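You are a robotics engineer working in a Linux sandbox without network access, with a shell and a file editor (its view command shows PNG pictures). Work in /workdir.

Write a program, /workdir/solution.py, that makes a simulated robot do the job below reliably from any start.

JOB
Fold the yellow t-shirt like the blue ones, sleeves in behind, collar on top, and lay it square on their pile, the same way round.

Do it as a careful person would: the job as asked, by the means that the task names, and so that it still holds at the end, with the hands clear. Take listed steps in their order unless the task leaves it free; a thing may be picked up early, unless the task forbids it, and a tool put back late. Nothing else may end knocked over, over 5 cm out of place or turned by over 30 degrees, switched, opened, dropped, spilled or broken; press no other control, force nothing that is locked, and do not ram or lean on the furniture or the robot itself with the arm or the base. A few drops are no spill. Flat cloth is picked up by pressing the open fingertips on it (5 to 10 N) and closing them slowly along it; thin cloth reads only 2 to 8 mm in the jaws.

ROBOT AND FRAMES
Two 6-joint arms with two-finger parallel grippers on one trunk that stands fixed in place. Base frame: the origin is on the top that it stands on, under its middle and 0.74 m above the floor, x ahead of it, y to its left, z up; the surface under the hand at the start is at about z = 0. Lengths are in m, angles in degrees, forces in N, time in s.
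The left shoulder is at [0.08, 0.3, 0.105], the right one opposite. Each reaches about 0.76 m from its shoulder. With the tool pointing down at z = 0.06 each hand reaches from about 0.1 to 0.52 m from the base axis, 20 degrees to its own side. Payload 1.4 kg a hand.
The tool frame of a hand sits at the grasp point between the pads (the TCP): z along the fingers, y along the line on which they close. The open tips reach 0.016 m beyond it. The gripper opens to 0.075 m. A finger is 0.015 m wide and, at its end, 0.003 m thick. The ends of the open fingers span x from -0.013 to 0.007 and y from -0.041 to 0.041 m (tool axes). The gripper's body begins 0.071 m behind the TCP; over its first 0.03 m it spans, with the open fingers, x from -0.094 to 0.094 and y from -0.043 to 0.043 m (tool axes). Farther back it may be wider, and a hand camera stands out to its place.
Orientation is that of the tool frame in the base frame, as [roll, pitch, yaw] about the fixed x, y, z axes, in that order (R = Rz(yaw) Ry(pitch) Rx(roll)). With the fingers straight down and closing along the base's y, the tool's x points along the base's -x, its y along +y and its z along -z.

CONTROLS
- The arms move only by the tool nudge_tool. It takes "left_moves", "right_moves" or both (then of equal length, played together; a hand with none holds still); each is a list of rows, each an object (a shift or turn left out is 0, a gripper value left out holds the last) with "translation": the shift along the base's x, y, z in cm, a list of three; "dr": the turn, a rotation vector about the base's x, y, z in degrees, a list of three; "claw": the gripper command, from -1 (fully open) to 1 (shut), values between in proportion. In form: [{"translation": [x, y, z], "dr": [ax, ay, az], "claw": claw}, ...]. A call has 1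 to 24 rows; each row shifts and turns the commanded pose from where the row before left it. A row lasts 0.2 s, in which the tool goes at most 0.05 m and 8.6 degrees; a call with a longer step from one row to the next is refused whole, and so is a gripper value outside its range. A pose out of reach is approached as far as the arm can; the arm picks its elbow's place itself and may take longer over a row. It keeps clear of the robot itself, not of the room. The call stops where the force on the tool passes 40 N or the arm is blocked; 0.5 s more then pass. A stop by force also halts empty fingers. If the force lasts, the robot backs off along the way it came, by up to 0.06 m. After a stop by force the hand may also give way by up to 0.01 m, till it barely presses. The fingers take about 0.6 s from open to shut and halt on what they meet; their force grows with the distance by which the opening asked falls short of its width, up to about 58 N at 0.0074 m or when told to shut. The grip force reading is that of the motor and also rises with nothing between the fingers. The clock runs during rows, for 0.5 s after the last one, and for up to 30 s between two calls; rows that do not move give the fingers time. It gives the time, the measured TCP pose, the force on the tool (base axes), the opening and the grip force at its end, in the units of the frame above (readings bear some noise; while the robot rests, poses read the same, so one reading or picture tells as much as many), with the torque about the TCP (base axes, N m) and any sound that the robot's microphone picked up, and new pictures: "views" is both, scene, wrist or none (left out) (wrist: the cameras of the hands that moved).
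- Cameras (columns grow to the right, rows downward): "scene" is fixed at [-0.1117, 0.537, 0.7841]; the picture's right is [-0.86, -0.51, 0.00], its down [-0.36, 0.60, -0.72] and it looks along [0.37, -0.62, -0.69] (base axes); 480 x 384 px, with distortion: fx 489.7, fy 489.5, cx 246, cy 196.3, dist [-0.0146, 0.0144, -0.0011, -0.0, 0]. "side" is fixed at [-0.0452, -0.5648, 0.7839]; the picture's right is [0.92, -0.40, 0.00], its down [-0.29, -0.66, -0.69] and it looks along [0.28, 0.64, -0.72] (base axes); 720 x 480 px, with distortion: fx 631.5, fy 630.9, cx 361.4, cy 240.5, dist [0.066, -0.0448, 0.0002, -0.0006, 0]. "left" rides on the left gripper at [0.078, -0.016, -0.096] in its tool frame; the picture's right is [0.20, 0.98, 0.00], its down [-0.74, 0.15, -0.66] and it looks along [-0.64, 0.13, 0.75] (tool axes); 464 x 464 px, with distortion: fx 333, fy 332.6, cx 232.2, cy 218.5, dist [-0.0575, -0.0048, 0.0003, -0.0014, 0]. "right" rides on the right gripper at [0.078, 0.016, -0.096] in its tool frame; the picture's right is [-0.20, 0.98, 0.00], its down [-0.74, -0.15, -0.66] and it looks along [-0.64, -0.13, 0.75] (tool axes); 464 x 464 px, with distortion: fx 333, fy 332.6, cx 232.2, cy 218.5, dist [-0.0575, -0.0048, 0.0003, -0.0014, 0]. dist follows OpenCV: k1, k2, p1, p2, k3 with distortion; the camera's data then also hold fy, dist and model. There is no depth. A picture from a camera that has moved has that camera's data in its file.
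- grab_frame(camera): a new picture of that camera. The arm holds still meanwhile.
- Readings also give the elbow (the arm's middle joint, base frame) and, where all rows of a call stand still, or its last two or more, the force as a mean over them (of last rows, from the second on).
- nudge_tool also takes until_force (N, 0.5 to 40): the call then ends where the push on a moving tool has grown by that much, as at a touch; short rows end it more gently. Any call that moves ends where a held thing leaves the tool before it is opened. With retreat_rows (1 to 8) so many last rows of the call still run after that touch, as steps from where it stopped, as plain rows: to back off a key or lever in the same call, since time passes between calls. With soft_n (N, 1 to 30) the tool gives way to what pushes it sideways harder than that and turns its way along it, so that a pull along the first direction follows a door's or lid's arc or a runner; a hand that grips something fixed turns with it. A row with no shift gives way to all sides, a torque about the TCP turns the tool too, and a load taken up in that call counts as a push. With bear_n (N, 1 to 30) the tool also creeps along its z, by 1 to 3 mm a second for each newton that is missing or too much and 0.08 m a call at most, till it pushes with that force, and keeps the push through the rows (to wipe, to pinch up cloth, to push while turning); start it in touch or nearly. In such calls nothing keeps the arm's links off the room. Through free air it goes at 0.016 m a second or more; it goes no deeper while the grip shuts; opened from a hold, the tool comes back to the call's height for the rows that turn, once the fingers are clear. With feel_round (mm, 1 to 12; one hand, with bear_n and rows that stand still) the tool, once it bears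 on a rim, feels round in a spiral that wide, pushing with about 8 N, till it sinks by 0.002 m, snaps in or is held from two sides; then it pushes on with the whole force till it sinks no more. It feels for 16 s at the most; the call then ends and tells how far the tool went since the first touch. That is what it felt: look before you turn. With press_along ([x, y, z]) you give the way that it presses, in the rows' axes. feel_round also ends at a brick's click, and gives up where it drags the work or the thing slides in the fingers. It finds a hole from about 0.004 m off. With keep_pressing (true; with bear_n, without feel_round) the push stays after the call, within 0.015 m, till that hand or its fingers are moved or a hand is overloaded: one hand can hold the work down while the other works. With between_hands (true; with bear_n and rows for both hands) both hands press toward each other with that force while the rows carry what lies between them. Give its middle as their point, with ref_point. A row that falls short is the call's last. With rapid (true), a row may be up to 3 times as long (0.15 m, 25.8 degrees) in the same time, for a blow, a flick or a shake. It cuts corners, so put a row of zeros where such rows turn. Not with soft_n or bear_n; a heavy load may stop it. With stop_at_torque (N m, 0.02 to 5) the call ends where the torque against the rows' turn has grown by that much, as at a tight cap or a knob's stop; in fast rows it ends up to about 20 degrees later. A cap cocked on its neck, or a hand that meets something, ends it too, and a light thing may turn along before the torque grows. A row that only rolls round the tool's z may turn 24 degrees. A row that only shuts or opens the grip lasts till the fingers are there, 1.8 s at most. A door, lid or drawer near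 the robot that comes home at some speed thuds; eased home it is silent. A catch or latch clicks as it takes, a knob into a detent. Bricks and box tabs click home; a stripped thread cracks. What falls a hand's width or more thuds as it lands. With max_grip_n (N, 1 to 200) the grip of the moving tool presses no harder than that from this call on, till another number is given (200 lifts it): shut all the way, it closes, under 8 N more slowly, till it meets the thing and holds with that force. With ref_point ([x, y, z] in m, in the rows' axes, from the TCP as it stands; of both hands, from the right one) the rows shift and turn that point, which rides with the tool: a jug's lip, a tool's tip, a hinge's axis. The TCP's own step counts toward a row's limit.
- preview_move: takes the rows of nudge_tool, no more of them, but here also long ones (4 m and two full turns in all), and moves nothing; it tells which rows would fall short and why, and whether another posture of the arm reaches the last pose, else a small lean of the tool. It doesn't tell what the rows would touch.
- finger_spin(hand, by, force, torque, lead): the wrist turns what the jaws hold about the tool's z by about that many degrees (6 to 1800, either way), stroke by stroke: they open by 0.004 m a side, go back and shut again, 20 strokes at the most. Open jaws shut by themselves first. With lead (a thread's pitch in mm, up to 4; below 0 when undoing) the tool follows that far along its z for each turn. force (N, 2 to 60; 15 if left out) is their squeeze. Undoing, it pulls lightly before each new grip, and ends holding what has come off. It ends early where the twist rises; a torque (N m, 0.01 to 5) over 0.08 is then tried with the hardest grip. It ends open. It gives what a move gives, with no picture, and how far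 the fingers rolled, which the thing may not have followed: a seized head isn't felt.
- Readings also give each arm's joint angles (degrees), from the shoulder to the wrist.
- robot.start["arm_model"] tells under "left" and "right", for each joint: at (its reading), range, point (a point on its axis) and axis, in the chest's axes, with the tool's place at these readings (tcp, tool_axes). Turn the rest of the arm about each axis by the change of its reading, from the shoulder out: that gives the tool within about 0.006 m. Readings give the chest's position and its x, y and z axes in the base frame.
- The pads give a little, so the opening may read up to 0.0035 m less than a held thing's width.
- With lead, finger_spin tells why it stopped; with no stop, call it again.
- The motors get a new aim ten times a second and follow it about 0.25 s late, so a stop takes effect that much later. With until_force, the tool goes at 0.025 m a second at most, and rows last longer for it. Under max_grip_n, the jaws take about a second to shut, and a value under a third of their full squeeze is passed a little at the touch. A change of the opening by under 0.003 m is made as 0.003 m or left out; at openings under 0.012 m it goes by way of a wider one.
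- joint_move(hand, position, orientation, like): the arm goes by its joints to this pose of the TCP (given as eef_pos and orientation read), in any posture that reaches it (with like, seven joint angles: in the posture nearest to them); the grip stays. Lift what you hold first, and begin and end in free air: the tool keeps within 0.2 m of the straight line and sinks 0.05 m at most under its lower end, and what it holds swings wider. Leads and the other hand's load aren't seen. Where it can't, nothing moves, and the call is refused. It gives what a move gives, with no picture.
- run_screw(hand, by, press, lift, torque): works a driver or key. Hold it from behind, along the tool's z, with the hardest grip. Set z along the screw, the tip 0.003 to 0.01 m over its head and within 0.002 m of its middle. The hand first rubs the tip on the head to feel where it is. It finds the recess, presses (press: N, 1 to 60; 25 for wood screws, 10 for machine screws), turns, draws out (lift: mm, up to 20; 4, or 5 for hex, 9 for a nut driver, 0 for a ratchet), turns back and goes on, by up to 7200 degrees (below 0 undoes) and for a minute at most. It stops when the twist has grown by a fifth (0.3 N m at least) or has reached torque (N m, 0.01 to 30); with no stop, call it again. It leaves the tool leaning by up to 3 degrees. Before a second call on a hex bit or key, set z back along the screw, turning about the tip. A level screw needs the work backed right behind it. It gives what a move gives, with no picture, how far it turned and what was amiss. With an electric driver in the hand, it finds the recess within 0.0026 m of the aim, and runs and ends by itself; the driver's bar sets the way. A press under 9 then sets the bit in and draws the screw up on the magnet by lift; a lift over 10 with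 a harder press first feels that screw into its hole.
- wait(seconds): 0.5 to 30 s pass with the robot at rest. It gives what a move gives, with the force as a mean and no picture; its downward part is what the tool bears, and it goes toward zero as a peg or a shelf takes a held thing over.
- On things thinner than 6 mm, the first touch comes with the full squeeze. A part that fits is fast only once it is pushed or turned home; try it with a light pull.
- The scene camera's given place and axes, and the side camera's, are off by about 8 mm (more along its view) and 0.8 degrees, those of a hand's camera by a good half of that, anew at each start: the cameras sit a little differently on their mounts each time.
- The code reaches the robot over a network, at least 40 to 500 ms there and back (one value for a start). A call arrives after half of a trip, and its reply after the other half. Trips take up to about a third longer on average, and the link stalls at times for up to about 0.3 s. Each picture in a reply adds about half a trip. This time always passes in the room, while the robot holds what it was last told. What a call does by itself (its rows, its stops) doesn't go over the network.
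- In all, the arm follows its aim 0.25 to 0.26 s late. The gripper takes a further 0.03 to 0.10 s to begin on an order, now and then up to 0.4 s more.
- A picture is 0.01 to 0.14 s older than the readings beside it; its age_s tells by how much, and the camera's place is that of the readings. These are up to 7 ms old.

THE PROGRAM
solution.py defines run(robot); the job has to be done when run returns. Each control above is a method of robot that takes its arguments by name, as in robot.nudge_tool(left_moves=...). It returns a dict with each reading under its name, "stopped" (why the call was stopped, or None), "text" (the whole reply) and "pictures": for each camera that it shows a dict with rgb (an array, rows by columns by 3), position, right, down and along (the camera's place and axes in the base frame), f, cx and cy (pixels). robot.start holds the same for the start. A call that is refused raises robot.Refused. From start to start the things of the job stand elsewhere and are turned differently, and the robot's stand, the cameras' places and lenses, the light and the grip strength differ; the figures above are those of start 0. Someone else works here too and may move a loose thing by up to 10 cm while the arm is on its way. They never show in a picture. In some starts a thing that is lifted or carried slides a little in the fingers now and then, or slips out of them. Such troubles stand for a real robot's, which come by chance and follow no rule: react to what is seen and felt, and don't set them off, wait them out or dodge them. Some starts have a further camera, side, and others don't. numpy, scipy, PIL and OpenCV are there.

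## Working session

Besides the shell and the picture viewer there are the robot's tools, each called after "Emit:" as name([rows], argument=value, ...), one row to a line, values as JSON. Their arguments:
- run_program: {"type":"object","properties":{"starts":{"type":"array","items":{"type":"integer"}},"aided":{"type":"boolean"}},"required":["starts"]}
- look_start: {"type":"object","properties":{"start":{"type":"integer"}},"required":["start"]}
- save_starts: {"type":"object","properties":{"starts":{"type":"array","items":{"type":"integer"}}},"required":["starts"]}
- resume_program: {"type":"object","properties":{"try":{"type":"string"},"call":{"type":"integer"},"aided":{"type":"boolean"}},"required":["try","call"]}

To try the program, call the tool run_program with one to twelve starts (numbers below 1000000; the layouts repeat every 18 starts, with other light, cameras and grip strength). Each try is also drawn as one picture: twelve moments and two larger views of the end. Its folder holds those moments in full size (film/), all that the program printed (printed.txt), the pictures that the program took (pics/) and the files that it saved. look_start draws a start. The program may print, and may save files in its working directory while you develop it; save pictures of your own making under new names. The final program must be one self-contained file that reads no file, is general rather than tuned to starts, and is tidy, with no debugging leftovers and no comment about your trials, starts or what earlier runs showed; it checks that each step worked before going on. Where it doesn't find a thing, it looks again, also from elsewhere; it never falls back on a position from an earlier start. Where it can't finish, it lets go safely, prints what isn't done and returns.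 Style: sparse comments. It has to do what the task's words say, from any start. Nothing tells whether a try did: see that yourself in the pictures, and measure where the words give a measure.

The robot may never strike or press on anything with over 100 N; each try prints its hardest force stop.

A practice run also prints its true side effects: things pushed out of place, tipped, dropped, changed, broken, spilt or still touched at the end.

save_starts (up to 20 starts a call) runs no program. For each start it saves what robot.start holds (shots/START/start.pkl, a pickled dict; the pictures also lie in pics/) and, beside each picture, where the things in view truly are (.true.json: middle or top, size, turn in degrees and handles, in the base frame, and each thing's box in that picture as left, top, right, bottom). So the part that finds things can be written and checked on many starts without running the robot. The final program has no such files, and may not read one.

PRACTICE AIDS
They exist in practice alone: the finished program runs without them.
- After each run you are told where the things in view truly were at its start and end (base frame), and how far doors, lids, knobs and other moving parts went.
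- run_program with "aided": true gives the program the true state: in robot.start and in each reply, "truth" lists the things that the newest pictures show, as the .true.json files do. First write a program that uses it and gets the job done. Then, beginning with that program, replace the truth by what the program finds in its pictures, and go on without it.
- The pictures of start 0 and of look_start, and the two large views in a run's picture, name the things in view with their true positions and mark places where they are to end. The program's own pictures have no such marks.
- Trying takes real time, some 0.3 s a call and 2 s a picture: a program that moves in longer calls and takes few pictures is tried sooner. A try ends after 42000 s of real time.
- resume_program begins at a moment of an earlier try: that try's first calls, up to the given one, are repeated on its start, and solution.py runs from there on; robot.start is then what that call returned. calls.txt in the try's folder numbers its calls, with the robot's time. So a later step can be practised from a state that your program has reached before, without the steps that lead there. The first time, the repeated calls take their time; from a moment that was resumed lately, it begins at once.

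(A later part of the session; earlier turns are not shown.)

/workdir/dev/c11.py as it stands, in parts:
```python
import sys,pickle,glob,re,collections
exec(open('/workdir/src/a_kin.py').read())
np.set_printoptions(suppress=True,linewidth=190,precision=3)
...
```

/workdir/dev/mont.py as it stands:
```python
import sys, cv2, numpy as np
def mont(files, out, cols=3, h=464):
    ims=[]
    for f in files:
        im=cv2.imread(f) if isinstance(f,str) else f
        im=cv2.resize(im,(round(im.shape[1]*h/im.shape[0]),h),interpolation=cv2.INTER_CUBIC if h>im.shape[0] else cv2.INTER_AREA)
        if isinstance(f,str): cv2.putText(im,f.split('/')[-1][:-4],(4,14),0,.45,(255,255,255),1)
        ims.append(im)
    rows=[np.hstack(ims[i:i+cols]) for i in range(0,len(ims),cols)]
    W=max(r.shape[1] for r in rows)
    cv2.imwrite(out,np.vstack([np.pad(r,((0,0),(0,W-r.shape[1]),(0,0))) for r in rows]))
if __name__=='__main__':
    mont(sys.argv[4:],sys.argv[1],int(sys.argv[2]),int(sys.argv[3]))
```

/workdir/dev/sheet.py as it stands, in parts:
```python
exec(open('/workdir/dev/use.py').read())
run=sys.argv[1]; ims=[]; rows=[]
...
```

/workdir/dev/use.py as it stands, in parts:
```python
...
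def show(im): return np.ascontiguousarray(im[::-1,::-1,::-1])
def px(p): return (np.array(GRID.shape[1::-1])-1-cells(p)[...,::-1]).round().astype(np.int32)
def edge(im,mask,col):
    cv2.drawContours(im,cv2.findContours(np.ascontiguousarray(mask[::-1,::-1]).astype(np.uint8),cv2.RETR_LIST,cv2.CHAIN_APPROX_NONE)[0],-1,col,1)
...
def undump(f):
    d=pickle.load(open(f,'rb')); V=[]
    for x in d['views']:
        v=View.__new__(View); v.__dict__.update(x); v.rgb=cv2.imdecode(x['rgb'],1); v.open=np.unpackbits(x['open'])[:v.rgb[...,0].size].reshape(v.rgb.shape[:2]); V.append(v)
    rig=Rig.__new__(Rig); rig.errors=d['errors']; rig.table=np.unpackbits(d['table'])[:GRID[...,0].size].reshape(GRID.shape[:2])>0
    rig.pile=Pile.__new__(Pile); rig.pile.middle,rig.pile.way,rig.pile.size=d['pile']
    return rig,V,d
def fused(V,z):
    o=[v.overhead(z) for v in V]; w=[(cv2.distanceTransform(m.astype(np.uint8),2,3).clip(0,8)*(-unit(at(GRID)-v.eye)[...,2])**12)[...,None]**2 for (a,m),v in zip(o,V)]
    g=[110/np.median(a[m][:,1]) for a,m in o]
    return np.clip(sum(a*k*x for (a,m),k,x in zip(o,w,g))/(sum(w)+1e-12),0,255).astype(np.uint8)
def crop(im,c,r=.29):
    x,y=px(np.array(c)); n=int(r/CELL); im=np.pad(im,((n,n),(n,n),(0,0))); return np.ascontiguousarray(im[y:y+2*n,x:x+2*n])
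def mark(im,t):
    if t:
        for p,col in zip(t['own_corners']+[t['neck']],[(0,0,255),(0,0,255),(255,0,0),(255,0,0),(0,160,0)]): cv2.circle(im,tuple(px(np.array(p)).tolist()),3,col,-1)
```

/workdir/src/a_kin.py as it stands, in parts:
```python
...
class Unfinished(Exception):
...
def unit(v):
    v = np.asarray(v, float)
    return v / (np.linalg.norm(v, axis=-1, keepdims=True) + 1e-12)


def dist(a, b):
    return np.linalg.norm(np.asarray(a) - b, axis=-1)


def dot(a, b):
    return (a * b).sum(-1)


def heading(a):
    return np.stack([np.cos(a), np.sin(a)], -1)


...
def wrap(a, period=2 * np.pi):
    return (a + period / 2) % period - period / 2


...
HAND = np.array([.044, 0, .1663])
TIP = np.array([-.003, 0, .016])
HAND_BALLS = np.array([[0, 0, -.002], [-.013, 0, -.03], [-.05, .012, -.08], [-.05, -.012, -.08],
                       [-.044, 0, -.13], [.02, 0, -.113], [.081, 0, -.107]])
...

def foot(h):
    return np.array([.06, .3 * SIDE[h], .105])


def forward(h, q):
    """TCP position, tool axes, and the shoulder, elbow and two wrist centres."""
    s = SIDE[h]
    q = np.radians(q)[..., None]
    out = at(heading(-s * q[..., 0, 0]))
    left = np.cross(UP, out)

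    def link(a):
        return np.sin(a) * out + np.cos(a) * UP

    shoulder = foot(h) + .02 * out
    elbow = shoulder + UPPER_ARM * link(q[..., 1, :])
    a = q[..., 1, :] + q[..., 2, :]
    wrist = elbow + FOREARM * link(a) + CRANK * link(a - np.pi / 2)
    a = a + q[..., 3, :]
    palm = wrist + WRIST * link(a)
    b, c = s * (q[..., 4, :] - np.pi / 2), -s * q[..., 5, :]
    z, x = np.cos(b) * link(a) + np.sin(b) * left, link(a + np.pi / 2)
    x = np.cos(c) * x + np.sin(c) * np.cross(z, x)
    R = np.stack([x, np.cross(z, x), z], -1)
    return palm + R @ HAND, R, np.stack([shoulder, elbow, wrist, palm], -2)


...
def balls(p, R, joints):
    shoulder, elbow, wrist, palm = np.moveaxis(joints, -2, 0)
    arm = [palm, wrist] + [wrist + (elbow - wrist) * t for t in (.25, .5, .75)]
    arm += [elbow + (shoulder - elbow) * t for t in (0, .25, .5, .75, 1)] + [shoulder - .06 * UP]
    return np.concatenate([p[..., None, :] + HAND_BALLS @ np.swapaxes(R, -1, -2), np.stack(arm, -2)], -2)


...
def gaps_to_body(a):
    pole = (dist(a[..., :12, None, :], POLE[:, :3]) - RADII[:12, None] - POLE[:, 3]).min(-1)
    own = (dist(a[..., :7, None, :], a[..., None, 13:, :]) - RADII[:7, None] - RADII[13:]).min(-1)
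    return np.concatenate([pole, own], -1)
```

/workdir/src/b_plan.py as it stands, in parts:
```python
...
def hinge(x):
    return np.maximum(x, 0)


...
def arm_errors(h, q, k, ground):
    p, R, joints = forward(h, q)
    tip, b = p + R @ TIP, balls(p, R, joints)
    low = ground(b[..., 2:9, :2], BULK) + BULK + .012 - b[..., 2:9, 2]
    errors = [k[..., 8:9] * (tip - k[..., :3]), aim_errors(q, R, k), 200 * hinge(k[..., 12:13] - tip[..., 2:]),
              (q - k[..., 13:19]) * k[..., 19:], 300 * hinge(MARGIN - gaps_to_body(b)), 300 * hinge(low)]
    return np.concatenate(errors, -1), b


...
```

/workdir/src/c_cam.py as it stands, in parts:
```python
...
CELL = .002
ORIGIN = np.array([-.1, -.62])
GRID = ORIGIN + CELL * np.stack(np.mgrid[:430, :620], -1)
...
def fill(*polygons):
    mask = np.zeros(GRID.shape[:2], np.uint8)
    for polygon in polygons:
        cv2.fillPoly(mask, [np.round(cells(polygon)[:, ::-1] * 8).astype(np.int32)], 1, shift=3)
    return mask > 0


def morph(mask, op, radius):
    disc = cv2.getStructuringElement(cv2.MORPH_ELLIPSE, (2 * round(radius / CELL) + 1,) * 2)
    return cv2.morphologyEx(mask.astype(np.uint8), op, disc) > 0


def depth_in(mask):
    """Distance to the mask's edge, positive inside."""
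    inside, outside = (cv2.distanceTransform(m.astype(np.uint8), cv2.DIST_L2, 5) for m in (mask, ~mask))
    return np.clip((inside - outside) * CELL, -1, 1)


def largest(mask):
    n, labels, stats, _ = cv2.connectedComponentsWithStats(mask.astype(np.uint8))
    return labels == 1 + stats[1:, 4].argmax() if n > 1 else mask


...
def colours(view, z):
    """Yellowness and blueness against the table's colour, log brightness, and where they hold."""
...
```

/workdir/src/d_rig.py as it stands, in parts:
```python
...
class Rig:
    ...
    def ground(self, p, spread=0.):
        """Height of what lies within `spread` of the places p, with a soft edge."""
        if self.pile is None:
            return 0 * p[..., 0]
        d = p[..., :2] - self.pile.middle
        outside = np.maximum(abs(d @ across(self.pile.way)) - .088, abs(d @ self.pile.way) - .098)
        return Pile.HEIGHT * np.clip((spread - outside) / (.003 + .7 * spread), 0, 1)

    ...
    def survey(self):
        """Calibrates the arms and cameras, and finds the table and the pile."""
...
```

View /workdir/v/a.png

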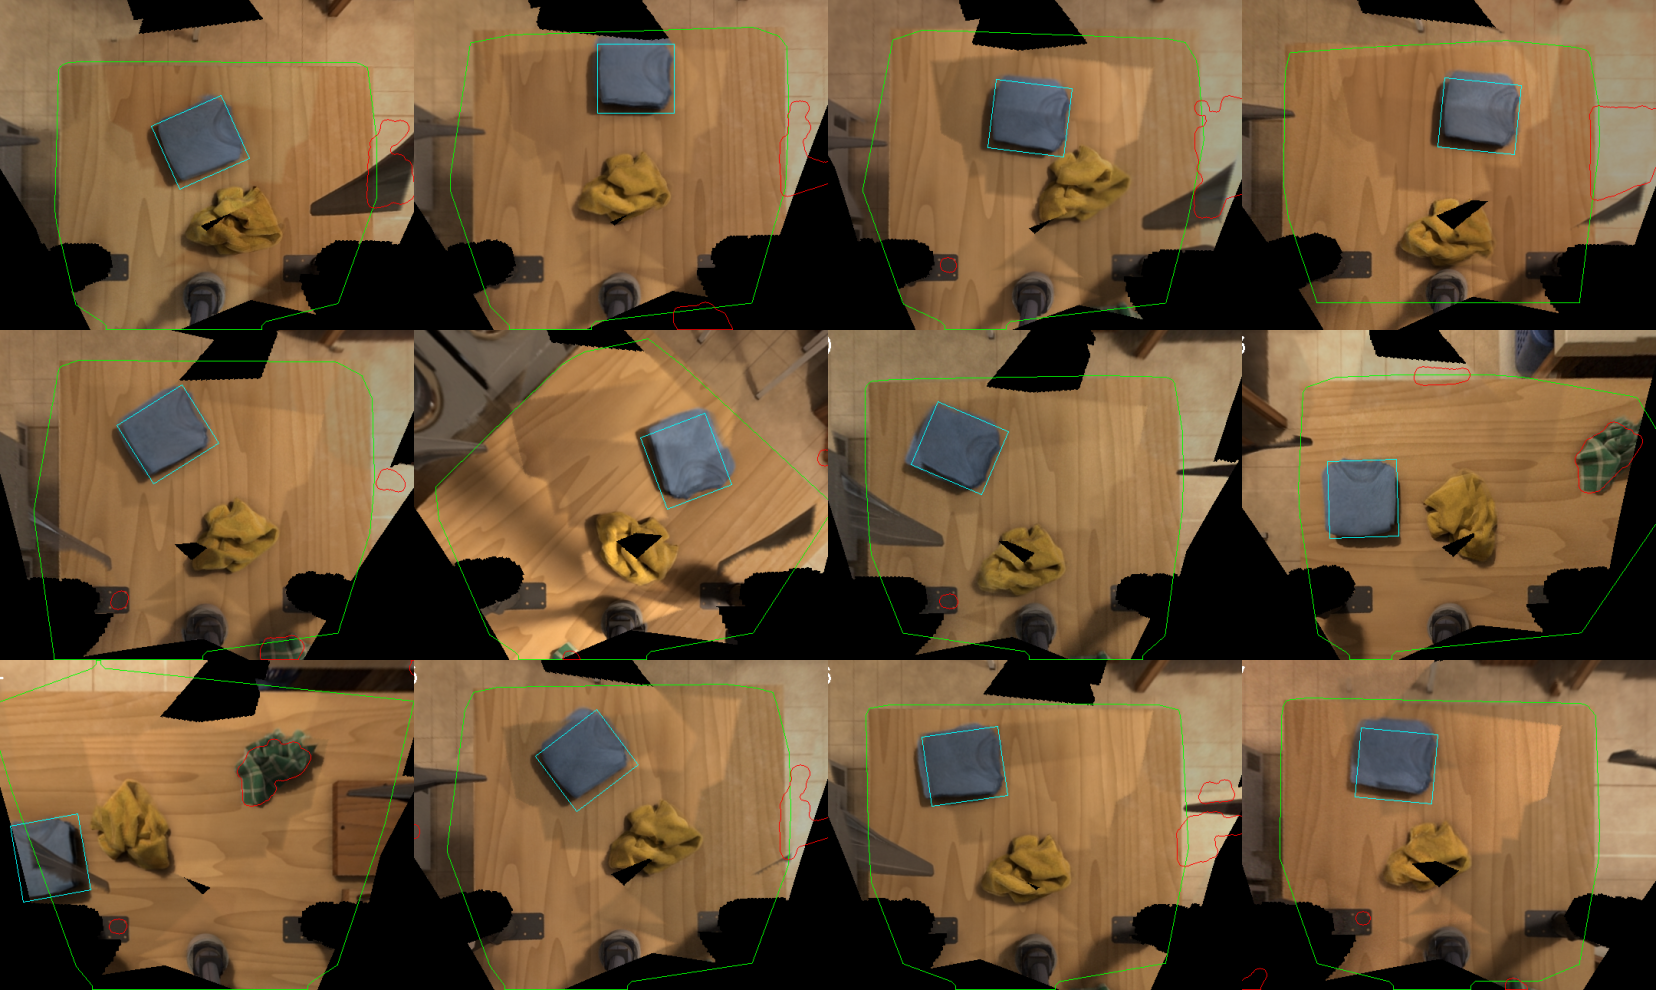

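```bash
cd /workdir; cat > src/e_shirt.py <<'E'


# The t-shirt. Its own coordinates run across from the middle and up from the hem.

HALF = np.array([(.143, 0), (.143, .215), (.185, .205), (.228, .285), (.125, .348), (.048, .383), (0, .372)])
OUTLINE = np.vstack([HALF, HALF[-2::-1] * (-1, 1)])
BODY = np.delete(OUTLINE, [2, 3, 9, 10], 0)
CENTRE = np.array([0, .19])
HEM_CORNER, CUFF = HALF[0], HALF[3]
SHEET = np.array([.33, 0])


def along(polygon, step):
    ends = np.vstack([polygon, polygon[:1]])
    run = np.r_[0, np.cumsum(dist(ends[1:], ends[:-1]))]
    return np.stack([np.interp(np.arange(0, run[-1], step), run, c) for c in ends.T], -1)


def rim(mask):
    contours = cv2.findContours(mask.astype(np.uint8), cv2.RETR_EXTERNAL, cv2.CHAIN_APPROX_NONE)[0]
    return ORIGIN + CELL * max(contours, key=len)[:, 0, ::-1]


def lookup(field, p):
    i = ((p - ORIGIN) / CELL + .5).astype(np.int32)
    return field[i[..., 0].clip(0, field.shape[0] - 1), i[..., 1].clip(0, field.shape[1] - 1)]


def rotated(p, a):
    c, s = np.cos(a), np.sin(a)
    return np.stack([c * p[..., 0] - s * p[..., 1], s * p[..., 0] + c * p[..., 1]], -1)


IN_SHIRT, IN_BODY = (depth_in(fill(polygon - CENTRE + SHEET)) for polygon in (OUTLINE, BODY))
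STITCHES = np.vstack([along(OUTLINE, .03), OUTLINE]) - CENTRE
SURE = np.where(lookup(IN_BODY, STITCHES + SHEET) > -.015, 1, .5)


class Shape:
    """What the cameras show of the t-shirt from above."""

    def __init__(self, rig, views):
        maps = [colours(v, rig.ground(GRID) + .005) for v in views]
        self.seen = sum(m[3] for m in maps)
        yellow = np.min([np.where(m[3], np.maximum(m[0], m[2] < 3.1), 9) for m in maps], 0)
        votes = sum((m[0] > .24) & m[3] for m in maps)
        mask = (yellow > .24) & (votes > 0) & morph(rig.table, cv2.MORPH_DILATE, .1)
        mask = largest(morph(morph(mask, cv2.MORPH_OPEN, .002), cv2.MORPH_CLOSE, .004))
        self.mask = ndimage.binary_fill_holes(mask)
        self.points, self.depth = GRID[self.mask], depth_in(self.mask)
        self.area = len(self.points) * CELL ** 2
        red = np.max([m[4] * m[3] * (m[2] > 2.8) for m in maps], 0) > .5
        self.print = GRID[morph(red & (self.depth > .002), cv2.MORPH_OPEN, .002)]
        if self.area:
            self.rim, self.middle = rim(self.mask), self.points.mean(0)

    def tip(self, near, out, within=.04):
        """The point of the rim near a place that stands out farthest in a direction."""
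        return self.rim[((self.rim - near) @ out - 2 * hinge(dist(self.rim, near) - within)).argmax()]

    def inward(self, p):
        return unit(self.points[dist(self.points, p) < .05].mean(0) - p)


class Lie:
    """The t-shirt's outline with at most one fold in it, fitted to a shape."""

    def __init__(self, shape, rng):
        self.shape = shape
        self.edge = shape.rim[np.linspace(0, len(shape.rim) - 1, 56).astype(int)]
        X = np.array([(0, 0, a, b, d) for a, b, d in product(
            np.radians(range(0, 360, 12)), np.radians(range(0, 360, 12)), (0, .03, .06, .09, .12, .16, .3))])
        cost = self.misfit(X, .03)
        seeds = []
        for i in np.argsort(cost)[:600]:
            if all(abs(wrap(X[i, 2] - X[i, 3] - s[2] + s[3])) > .4 or abs(X[i, 4] - s[4]) > .05 for s in seeds):
                seeds.append(X[i])
        X = np.array(seeds[:24])
        for spread in .85 ** np.arange(20):
            trials = X[:, None] + spread * rng.normal(size=(len(X), 50, 5)) * (.012, .012, .12, .15, .018)
            trials[:, 0] = X
            cost = self.misfit(trials, .015 + .015 * spread)
            X = trials[np.arange(len(X)), cost.argmin(1)][np.argsort(cost.min(1))[:max(4, int(30 * spread))]]
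        self.x, self.error = X[0], self.misfit(X[0], .015)
        self.origin, self.turn, self.normal, self.offset = (a[0] for a in self.unpack(self.x))

    def unpack(self, X):
        X = X[..., None, :]
        normal, offset, turn = heading(X[..., 3]), X[..., 4], X[..., 2] - X[..., 3]
        core = BULKS - 2 * hinge(dot(BULKS, normal) - offset)[..., None] * normal
        alone = 1 - .5 * (lookup(IN_SHIRT, BULKS - 2 * (dot(BULKS, normal) - offset)[..., None] * normal + SHEET) > 0)
        middle = (core * alone[..., None]).sum(-2, keepdims=True) / alone.sum(-1)[..., None, None]
        return self.shape.middle + X[..., :2] - rotated(middle, turn), turn, normal, offset

    def misfit(self, X, scale):
        origin, turn, normal, offset = self.unpack(X)
        folded = STITCHES - 2 * hinge(dot(STITCHES, normal) - offset)[..., None] * normal
        missing = hinge(-lookup(self.shape.depth, origin + rotated(folded, turn))) * SURE
        p = rotated(self.edge - origin, -turn)
        room = offset - dot(p, normal)
        q = p + 2 * room[..., None] * normal
        shirt, body = (np.minimum(room, np.maximum(lookup(f, p + SHEET), lookup(f, q + SHEET)))
                       for f in (IN_SHIRT, IN_BODY))
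        stray = np.maximum(hinge(-shirt) + .5 * hinge(shirt), body)
        return scale * np.sqrt(sum(np.log1p((e / scale) ** 2).mean(-1) for e in (missing, stray)))

    def place(self, p):
        p = p - CENTRE
        return self.origin + rotated(p - 2 * hinge(p @ self.normal - self.offset)[..., None] * self.normal, self.turn)

    def cover(self, p):
        """How deep the other side of the fold lies over or under these points."""
        p = p - CENTRE
        return lookup(IN_SHIRT, p - 2 * (p @ self.normal - self.offset)[..., None] * self.normal + SHEET)


BULKS = GRID[::22, ::22][IN_SHIRT[::22, ::22] > 0] - SHEET
E
cat > dev/fit.py <<'E'
exec(open('/workdir/dev/use.py').read())
ims=[]; rng=np.random.default_rng(0)
for f in sys.argv[3:]:
    rig,V,d=undump(f); sh=Shape(rig,V); im=show(fused(V,rig.ground(GRID)+.008)); t=d['truth']; mark(im,t)
    if sh.area<.01: continue
    t0=time.time(); L=Lie(sh,rng); dt=time.time()-t0
    edge(im,sh.mask,(0,255,0)); cv2.polylines(im,[px(L.place(along(OUTLINE,.005)))],1,(255,255,255))
    K=np.array([HEM_CORNER,HEM_CORNER*(-1,1),CUFF*(-1,1),CUFF]); P=L.place(K)
    e=0
    if t: C=np.array(t['own_corners'])[:,:2]; e=min((dist(P,C),dist(P[[1,0,3,2]],C)),key=sum)
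    im=crop(im,sh.middle,.27); name=f.split('start')[1].replace('/step','-')[:-4]
    cv2.putText(im,'%s e%.1f a%.0f p%d'%(name,1000*L.error,1000*sh.area,len(sh.print)),(3,14),0,.5,(255,255,255),1); ims.append((L.error,im,name,sh.area,e,dt))
ims.sort(key=lambda r:r[0])
for r in ims: print(r[2],'%.1f %.3f'%(1000*r[0],r[3]),np.round(100*r[4]).astype(int),end=' | ')
print(dt); mont([r[1] for r in ims[:int(sys.argv[1])]],'/workdir/v/a.png',8,int(sys.argv[2]))
E
python3 dev/fit.py 48 230 runs/008_*/step*.pkl
```

```text
58-2 5.0 0.083 [1 1 1 4] | 68-2 5.8 0.082 [1 1 3 4] | 34-2 8.8 0.069 [2 5 0 4] | 69-2 8.8 0.066 [3 6 1 4] | 31-2 9.3 0.063 [ 4  1  1 12] | 20-2 9.3 0.069 [5 3 1 4] | 68-4 10.0 0.073 [0 5 4 6] | 34-0 10.3 0.056 [10  2 10 17] | 7-4 10.4 0.074 [2 1 6 1] | 68-5 11.0 0.079 [10 28 13 24] | 68-3 11.0 0.102 [2 5 8 6] | 0-2 11.3 0.068 [3 7 1 5] | 37-2 11.5 0.057 [1 1 2 9] | 69-0 11.7 0.054 [11  3 13 10] | 45-3 12.0 0.065 [27 19 27 20] | 7-5 12.0 0.089 [13 29 20 30] | 10-5 12.3 0.087 [26 14 30 17] | 58-3 12.3 0.082 [13 28 20 18] | 0-5 12.4 0.063 [ 2 32 17 32] | 0-3 12.6 0.078 [ 4 31 10 24] | 0-4 12.7 0.079 [ 5 32 11 24] | 10-4 12.7 0.075 [10 11 14  5] | 10-2 12.9 0.060 [1 5 1 3] | 58-1 13.4 0.055 [16 24 20  3] | 37-4 14.1 0.053 [25 31 27 17] | 31-5 14.5 0.070 [36  4 30  7] | 69-3 14.5 0.053 [25 24 28 15] | 45-0 14.5 0.052 [12  2 10 12] | 7-0 14.6 0.049 [ 7  8 20 15] | 58-0 14.7 0.052 [30 27 31 20] | 10-3 14.7 0.050 [21 25 28 15] | 31-1 14.8 0.052 [27 42 12 33] | 20-1 14.8 0.054 [19  9 21 21] | 37-3 14.9 0.053 [25 32 27 16] | 34-3 15.5 0.052 [ 1  6 18 11] | 7-1 15.8 0.045 [ 5 13 23 14] | 34-5 16.0 0.050 [28 25 27 11] | 7-3 16.1 0.047 [40 18 35  2] | 7-2 16.3 0.046 [41 18 34  0] | 45-1 16.4 0.046 [ 9  8  5 10] | 37-1 16.5 0.045 [13  5 15 19] | 10-1 16.5 0.043 [18 40 12 33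] | 69-1 16.6 0.045 [25  3 11 19] | 45-2 16.6 0.052 [35 23 30  7] | 31-0 16.8 0.041 [13  1 10 14] | 34-1 16.8 0.043 [21 22 23  2] | 20-0 17.0 0.046 [32 42 17 23] | 31-3 17.1 0.053 [ 5 41 18 37] | 45-5 17.4 0.049 [25  6 29 11] | 34-4 17.5 0.046 [ 1 41 16 38] | 37-5 17.6 0.048 [25 29 30 11] | 68-0 17.7 0.045 [14 23  9 36] | 37-0 17.9 0.044 [11  3  6  7] | 20-5 17.9 0.043 [24  1 12  9] | 20-4 18.0 0.043 [24  1 12  8] | 58-4 18.2 0.049 [11  1  5 17] | 68-1 18.4 0.040 [26 25 32 19] | 20-3 18.5 0.041 [23  1 10  6] | 45-4 18.8 0.049 [ 7 11 13  9] | 0-0 19.3 0.039 [26  8 18 24] | 10-0 19.4 0.039 [29 32 18 30] | 0-1 19.8 0.037 [30 22 29  5] | 53-5 20.2 0.033 [40 20 33 17] | 53-1 20.3 0.036 [ 2 30 27 20] | 53-0 20.5 0.033 [21 16 11  3] | 58-5 21.0 0.038 [12 34  4 25] | 53-2 21.3 0.032 [37 23 25  7] | 69-5 21.6 0.036 [28  9  9 16] | 31-4 21.9 0.035 [26 23 14  9] | 53-3 23.9 0.029 [23 23 31 36] | 69-4 24.0 0.024 [25 27 15  6] | 53-4 24.3 0.020 [26 27  5  9] | 0.3043360710144043
```

View /workdir/v/a.png

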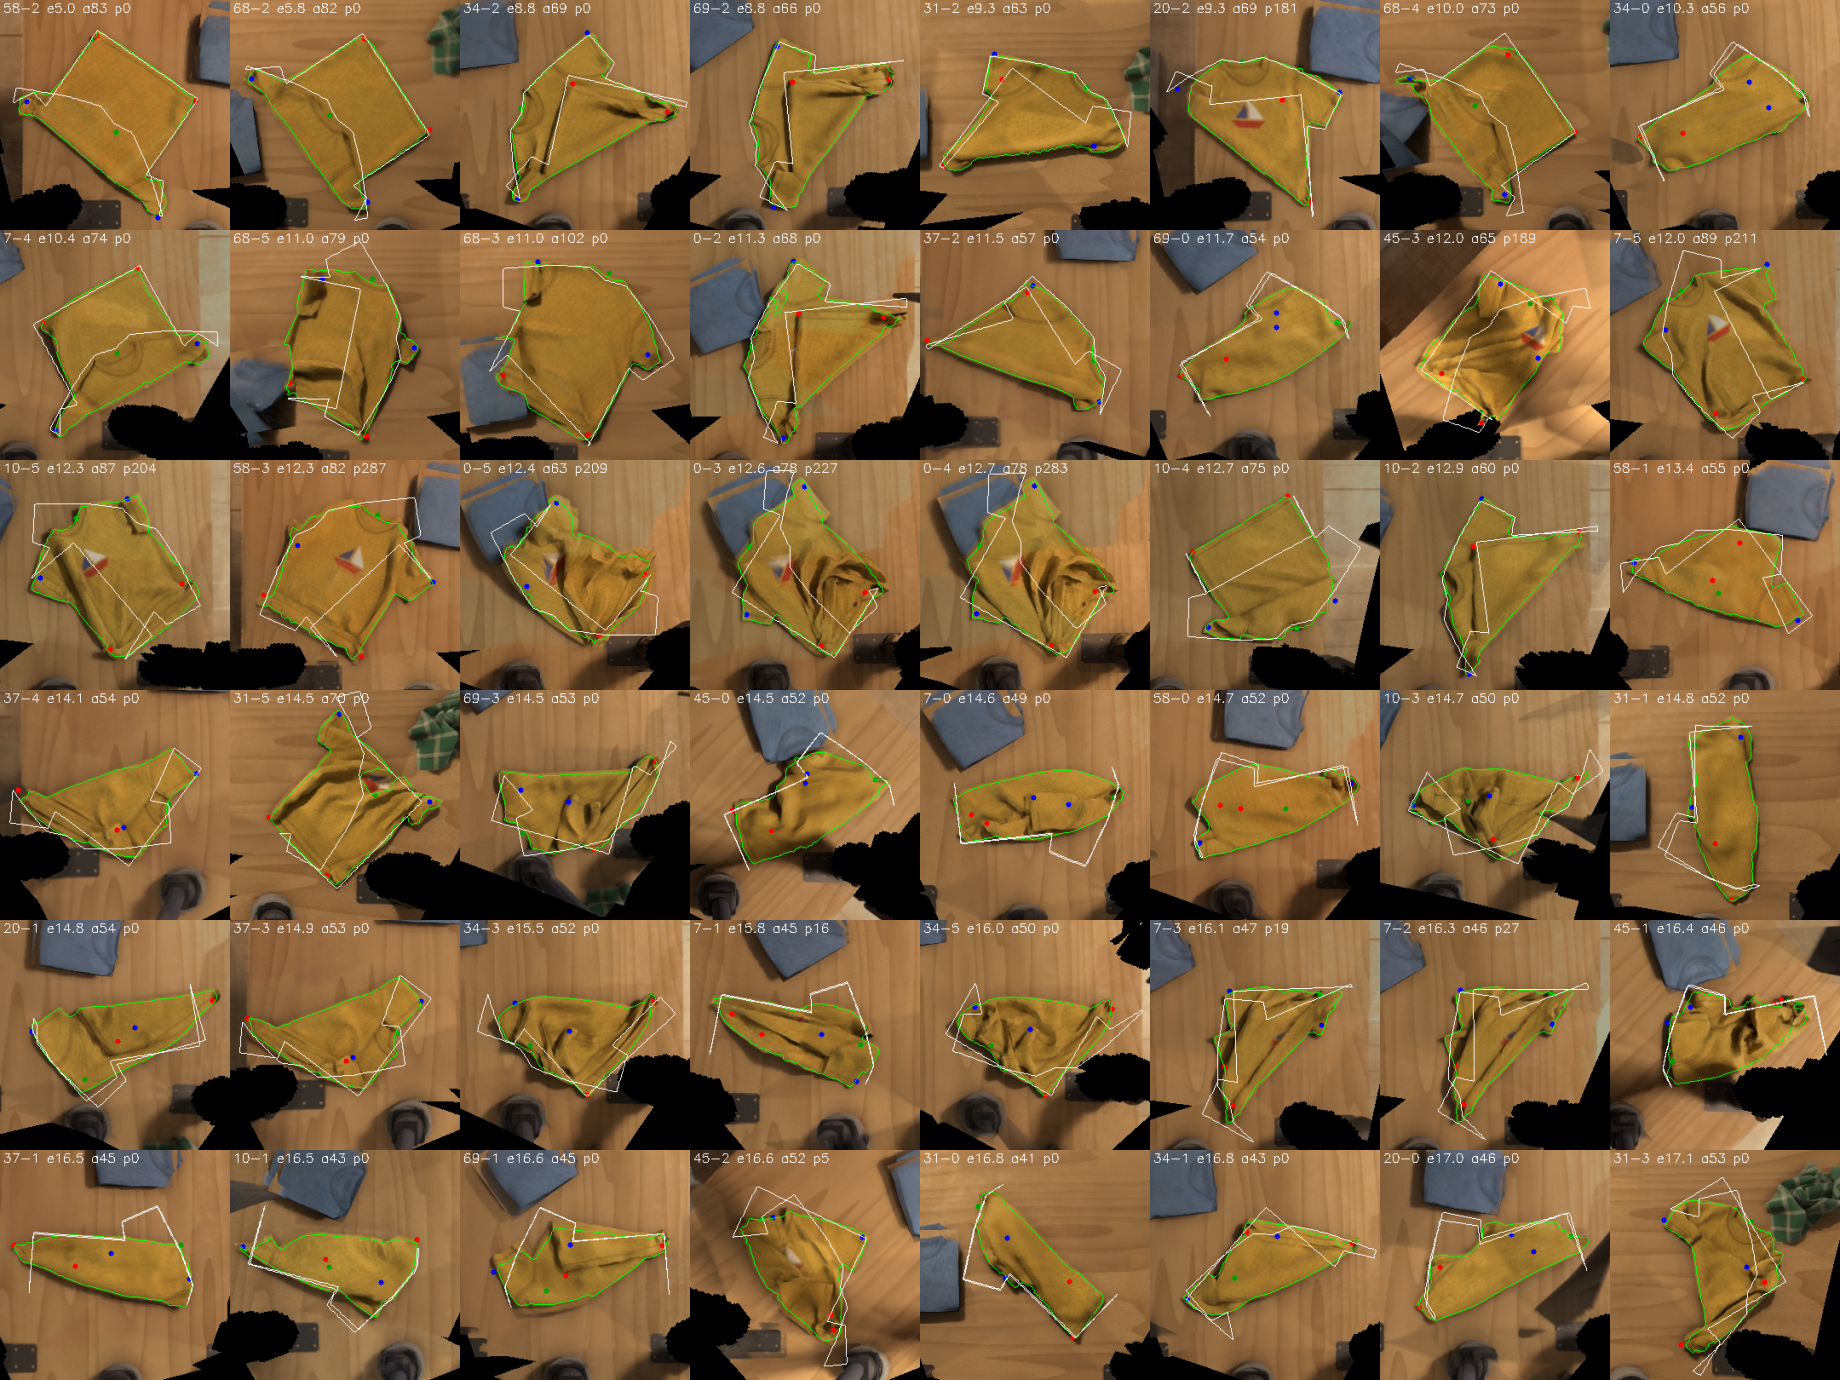

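```bash
cd /workdir; python3 - <<'E'
s=open('src/e_shirt.py').read()
i=s.index('class Lie:')
s=s[:i]+'''class Lie:
    """The t-shirt's outline, shrunk by wrinkles and with at most one fold, fitted to a shape."""

    def __init__(self, shape, anchors=()):
        self.shape, rng = shape, np.random.default_rng(0)
        self.edge = shape.rim[np.linspace(0, len(shape.rim) - 1, 56).astype(int)]
        self.anchors = list(anchors) + [(PRINT, shape.print.mean(0))] * shape.printed
        turns = np.radians(range(0, 360, 12))
        X = np.array([(0, 0, a, b, d, .97, .97) for a, b, d in product(turns, turns, (0, .03, .06, .09, .12, .16))]
                     + [(0, 0, a, 0, .3, s, s) for a in turns for s in (.88, .97)])
        seeds = []
        for x in X[np.argsort(self.misfit(X, .03))[:600]]:
            if all(abs(wrap(x[2] - x[3] - s[2] + s[3])) > .4 or abs(x[4] - s[4]) > .05 for s in seeds):
                seeds.append(x)
        X = np.array(seeds[:24])
        for spread in .88 ** np.arange(28):
            trials = X[:, None] + spread * rng.normal(size=(len(X), 60, 7)) * (.012, .012, .12, .15, .018, .025, .025)
            trials[:, 0] = X
            cost = self.misfit(trials, .015 + .015 * spread)
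            X = trials[np.arange(len(X)), cost.argmin(1)][np.argsort(cost.min(1))[:max(4, int(34 * spread))]]
        self.error = self.misfit(X[0], .015)
        self.origin, self.turn, self.normal, self.offset, self.size = (a[0] for a in self.unpack(X[0]))
        self.flap = ((BULKS * self.size) @ self.normal > self.offset).mean()

    def unpack(self, X):
        X = X[..., None, :]
        normal, offset, turn, size = heading(X[..., 3]), X[..., 4], X[..., 2] - X[..., 3], X[..., 5:]
        beyond = dot(BULKS, normal) - offset
        alone = 1 - .5 * (lookup(IN_SHIRT, BULKS - 2 * beyond[..., None] * normal + SHEET) > 0)
        middle = ((BULKS - 2 * hinge(beyond)[..., None] * normal) * alone[..., None]).sum(-2) / alone.sum(-1)[..., None]
        return self.shape.middle + X[..., :2] - rotated(middle[..., None, :], turn), turn, normal, offset, size

    def misfit(self, X, scale):
        origin, turn, normal, offset, size = self.unpack(X)

        def laid(p):
            p = p * size
            return origin + rotated(p - 2 * hinge(dot(p, normal) - offset)[..., None] * normal, turn)

        def loss(e):
            return np.log1p((e / scale) ** 2).mean(-1)

        p = rotated(self.edge - origin, -turn)
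        room = offset - dot(p, normal)
        both = p / size + SHEET, (p + 2 * room[..., None] * normal) / size + SHEET
        shirt, body = (np.minimum(room, np.maximum(*(lookup(f, q) for q in both))) for f in (IN_SHIRT, IN_BODY))
        total = loss(np.maximum(hinge(-shirt) + .5 * hinge(shirt), body)) + loss(.11 * (size[..., 0, :] - 1))
        total += loss(hinge(-lookup(self.shape.depth, laid(STITCHES))) * SURE)
        if self.anchors:
            own, places = np.moveaxis(self.anchors, 1, 0)
            total += .15 * np.minimum(*(loss(hinge(dist(laid(own * (s, 1) - CENTRE), places) - .03)) for s in (1, -1)))
        return scale * np.sqrt(total)

    def place(self, p):
        p = (p - CENTRE) * self.size
        return self.origin + rotated(p - 2 * hinge(p @ self.normal - self.offset)[..., None] * self.normal, self.turn)

    def cover(self, p):
        """How far inside the cloth from the other side of the fold these points lie."""
        p = (p - CENTRE) * self.size
        return lookup(IN_SHIRT, (p - 2 * (p @ self.normal - self.offset)[..., None] * self.normal) / self.size + SHEET)
'''
s=s.replace("SURE = np","BULKS = GRID[::20, ::20][IN_SHIRT[::20, ::20] > 0] - SHEET\nSURE = np").replace("HEM_CORNER, CUFF = HALF[0], HALF[3]","HEM_CORNER, CUFF, PRINT = HALF[0], HALF[3], np.array([0, .232])")
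s=s.replace("        if self.area:\n","        self.printed = len(self.print) > 25\n        if self.area:\n")
open('src/e_shirt.py','w').write(s)
E
sed -i 's/Lie(sh,rng)/Lie(sh)/' dev/fit.py; python3 dev/fit.py 32 230 runs/008_*/step*.pkl
```

```text
58-2 4.7 0.083 [1 1 1 4] | 68-2 5.2 0.082 [1 1 3 3] | 34-2 7.5 0.069 [2 4 1 3] | 69-2 7.7 0.066 [3 5 1 5] | 31-2 8.0 0.063 [ 2  1  1 11] | 7-4 8.4 0.074 [1 1 4 1] | 20-2 8.5 0.069 [4 3 1 3] | 68-4 8.8 0.073 [0 5 3 5] | 37-2 9.4 0.057 [1 1 2 9] | 34-0 9.5 0.056 [ 9  2 10 16] | 68-3 9.5 0.102 [1 5 3 6] | 7-5 10.5 0.089 [5 1 2 2] | 58-1 10.8 0.055 [15 23 20  2] | 0-2 10.9 0.068 [3 6 1 5] | 10-2 11.0 0.060 [1 2 0 6] | 68-5 11.0 0.079 [10 27 12 24] | 69-0 11.1 0.054 [10  3 13  8] | 10-4 11.4 0.075 [10 11 15  3] | 58-3 11.7 0.082 [15 27 20 18] | 37-4 11.7 0.053 [24 31 25 16] | 10-5 11.8 0.087 [7 6 7 7] | 45-0 12.2 0.052 [10  0 10 11] | 37-3 12.8 0.053 [24 32 25 17] | 69-3 13.2 0.053 [24 25 26 15] | 34-3 13.3 0.052 [ 3  4 17 12] | 10-3 13.4 0.050 [20 25 25  6] | 0-4 13.4 0.079 [10 27 17 24] | 45-3 13.5 0.065 [26 17 25 19] | 34-5 13.6 0.050 [ 0 38 15 39] | 0-3 13.6 0.078 [ 4  4 11  5] | 7-0 13.9 0.049 [ 6 11 16 15] | 0-5 14.0 0.063 [ 9 28 13 25] | 58-0 14.0 0.052 [14 13  2 13] | 20-1 14.1 0.054 [19 11 20 20] | 31-1 14.2 0.052 [27 41 11 33] | 31-5 14.3 0.070 [36  4 30  7] | 45-2 14.4 0.052 [17  6  1  9] | 45-1 14.5 0.046 [6 4 5 9] | 7-3 14.5 0.047 [38 17 35  6] | 7-1 15.2 0.045 [ 5 13 22 13] | 7-2 15.2 0.046 [ 5 13 12 12] | 58-4 15.5 0.049 [17 25 25 12] | 31-0 15.5 0.041 [13  1  9 13] | 34-1 15.7 0.043 [21 23 19  1] | 45-5 15.9 0.049 [22  8 26  8] | 37-1 15.9 0.045 [12  5 15 16] | 10-1 15.9 0.043 [16 38 11 34] | 37-0 16.0 0.044 [19  0 12 24] | 37-5 16.0 0.048 [3 3 2 7] | 20-0 16.0 0.046 [ 5  2  9 14] | 31-3 16.1 0.053 [ 3  9 11 16]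 | 68-0 16.2 0.045 [12 23  8 33] | 69-1 16.2 0.045 [25  3 11 18] | 34-4 16.4 0.046 [ 2 39 16 37] | 10-0 17.0 0.039 [33 34 26 32] | 45-4 17.3 0.049 [8 5 6 8] | 68-1 17.5 0.040 [24 24 31 18] | 20-5 17.6 0.043 [23  1 12  6] | 20-4 17.7 0.043 [22  1 12  5] | 20-3 18.0 0.041 [23  2 10  7] | 0-0 18.2 0.039 [19  1 17 20] | 53-1 18.4 0.036 [ 2  4 14 11] | 0-1 18.7 0.037 [ 8  2 25  6] | 58-5 19.1 0.038 [12 33  1 20] | 69-5 19.4 0.036 [17 31 21 26] | 53-0 19.6 0.033 [16 12  9  1] | 31-4 19.6 0.035 [26 25 20 27] | 53-5 19.7 0.033 [39 19 33 17] | 53-2 20.1 0.032 [8 2 7 5] | 53-3 22.2 0.029 [12 11  4  2] | 69-4 23.9 0.024 [25 24 24  8] | 53-4 24.5 0.020 [18 20 15  5] | 0.35407400131225586/workdir/src/e_shirt.py:73: RuntimeWarning: Mean of empty slice.
  self.anchors = list(anchors) + [(PRINT, shape.print.mean(0))] * shape.printed
numpy/_core/_methods.py:136: RuntimeWarning: invalid value encountered in divide
  ret = um.true_divide(
```

View /workdir/v/a.png

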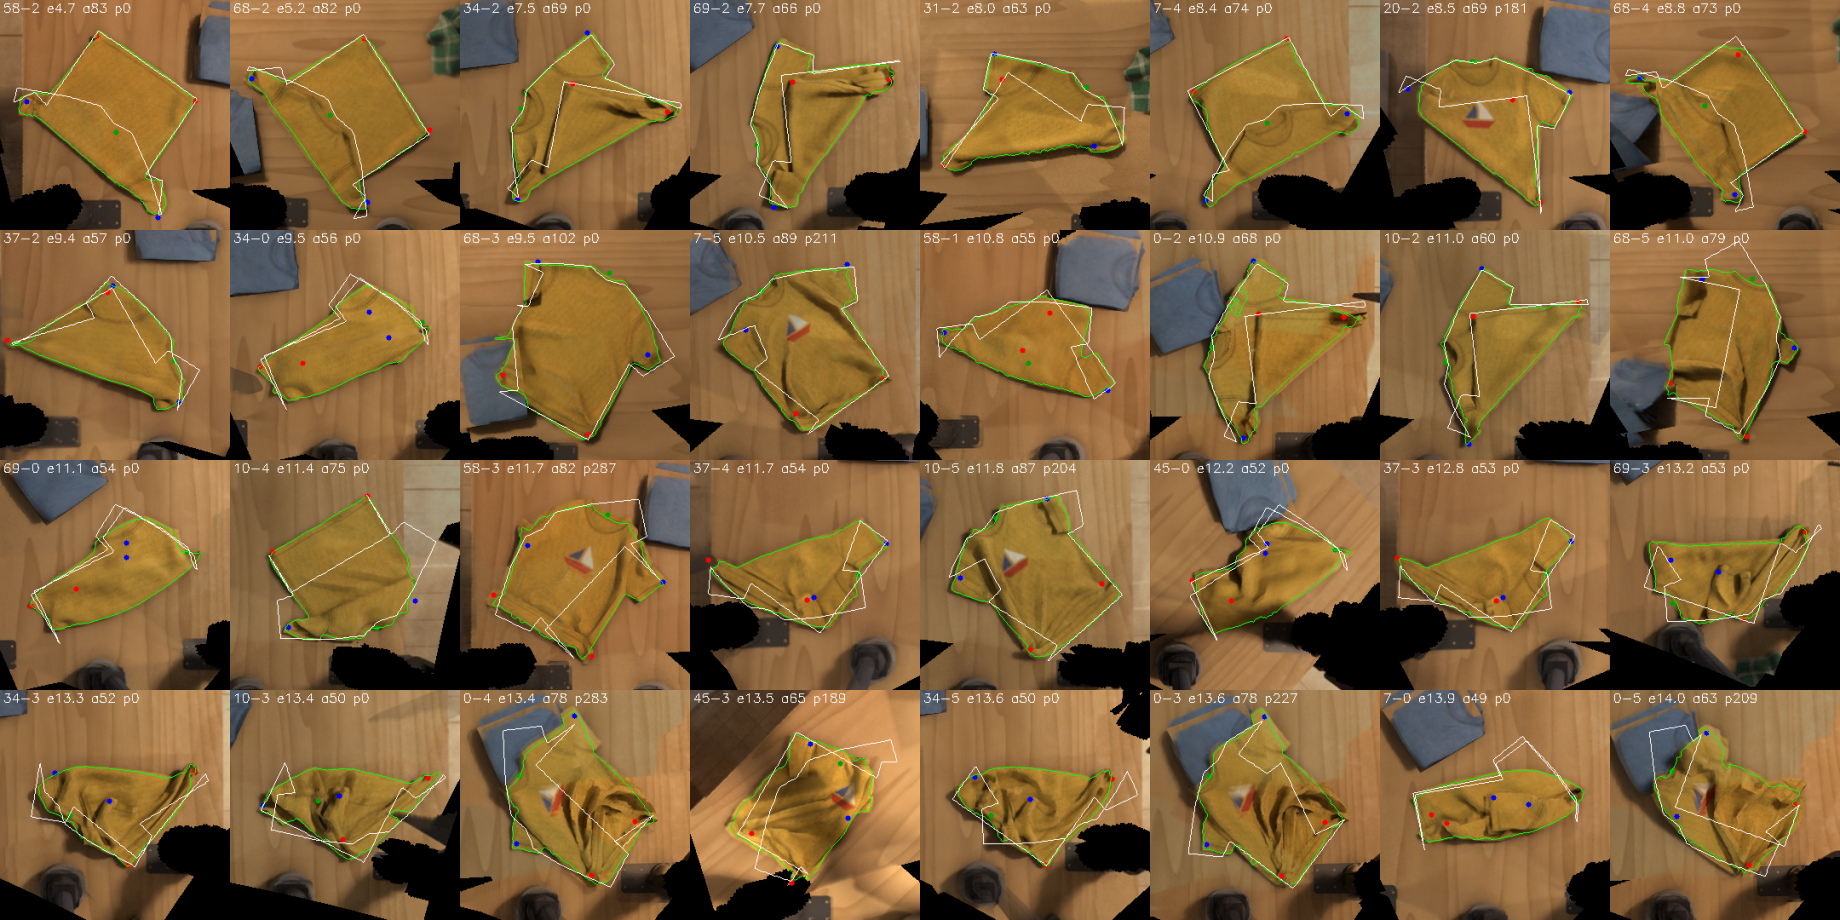

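```bash
cd /workdir; cp src/a_kin.py /tmp/a_old.py; python3 - <<'E'
s=open('src/a_kin.py').read()
a=s.index('HAND_BALLS = '); b=s.index('def foot')
s=s[:a]+'''HAND_BALLS = np.array([[-.005, 0, -.002], [-.012, 0, -.045], [-.074, .026, -.076], [-.074, -.026, -.076],
                       [-.015, 0, -.088], [-.045, 0, -.13], [.04, 0, -.105], [.08, 0, -.11]])
RADII = np.array([.02, .03, .021, .021, .04, .033, .018, .023, .028, .05, .06, .05, .05, .06] + [.046] * 3 + [.06] * 3)
BULK = np.array([.021, .021, .04, .03, .018, .025, .025, .04, .04])
POLE = np.array([[-.01, 0, .03, .068], [-.012, 0, .086, .048]] + [[-.022 * i, 0, .1 + .05 * i, .034] for i in range(1, 10)])


'''+s[b:]
s=s.replace('''    return palm + R @ HAND, R, np.stack([shoulder, elbow, wrist, palm], -2)''','''    bracket = palm + .02 * link(a) + .078 * link(a - np.pi / 2)
    return palm + R @ HAND, R, np.stack([shoulder, elbow, wrist, palm, bracket], -2)''')
s=s.replace('''"""TCP position, tool axes, and the shoulder, elbow and two wrist centres."""''','''"""TCP position, tool axes, and the shoulder, elbow, two wrist centres and wrist bracket."""''')
s=s.replace("shoulder, elbow, wrist, palm = np.move","shoulder, elbow, wrist, palm, bracket = np.move").replace("arm = [palm, wrist]","arm = [bracket, palm, wrist]").replace("for t in (0, .25, .5, .75, 1)]","for t in (0, .28, .56, .82, 1)]")
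s=s.replace("a[..., :12, None, :], POLE[:, :3]) - RADII[:12, None]","a[..., :14, None, :], POLE[:, :3]) - RADII[:14, None]").replace("a[..., :7, None, :], a[..., None, 13:, :]) - RADII[:7, None] - RADII[13:]","a[..., :9, None, :], a[..., None, 15:, :]) - RADII[:9, None] - RADII[15:]")
open('src/a_kin.py','w').write(s)
s=open('src/b_plan.py').read()
s=s.replace("b[..., 2:9, :2]","b[..., 2:11, :2]").replace("b[..., 2:9, 2]","b[..., 2:11, 2]")
open('src/b_plan.py','w').write(s)
E
python3 dev/c11.py | tail -12
```

```text
17 (2, 'ok')
0 1 182 [-0.033 -0.025 -0.016 -0.012 -0.005  0.005  0.019]
0 2 79 [-0.045 -0.037 -0.018 -0.011 -0.005  0.002  0.045]
0 3 41 [-0.053 -0.039 -0.026 -0.017 -0.009 -0.002  0.006]
0 0 1331 [-0.064 -0.031 -0.014 -0.004  0.009  0.027  0.05 ]
1 2 485 [-0.043 -0.036 -0.018 -0.009 -0.004  0.003  0.018]
1 0 695 [-0.046 -0.032 -0.014 -0.005  0.001  0.017  0.033]
2 2 226 [-0.03  -0.019 -0.009 -0.005 -0.001  0.002  0.01 ]
2 0 277 [-0.035 -0.016 -0.006 -0.002  0.003  0.012  0.034]
[ 0  0  2  2  0  0  0  2  2  1  0  0  1  0  2 10  2  2 14  0  1 38]
[  0   0   0   0   0   0   0   0   3   0   0   0   0   0   0  68  23  26 123   2   4 236]
[72  3 20 93  1  0  0 26  5  5  0  0  0  0  0  0  0  0  0  0  0  1]
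```

```bash
cd /workdir; cat > /tmp/a.py <<'E'
exec(open('/workdir/dev/use.py').read())
ims=[]
for s in (0,68):
    rig,V,d=undump(f'runs/008_start{s}/survey.pkl')
    for v in V[:4]:
        im=v.rgb[...,::-1].copy(); cv2.drawContours(im,cv2.findContours(v.open,cv2.RETR_LIST,1)[0],-1,(0,255,0),1); ims.append(im)
mont(ims,'/workdir/v/a.png',4,380)
E
python3 /tmp/a.py
```

```text
(no output)
```

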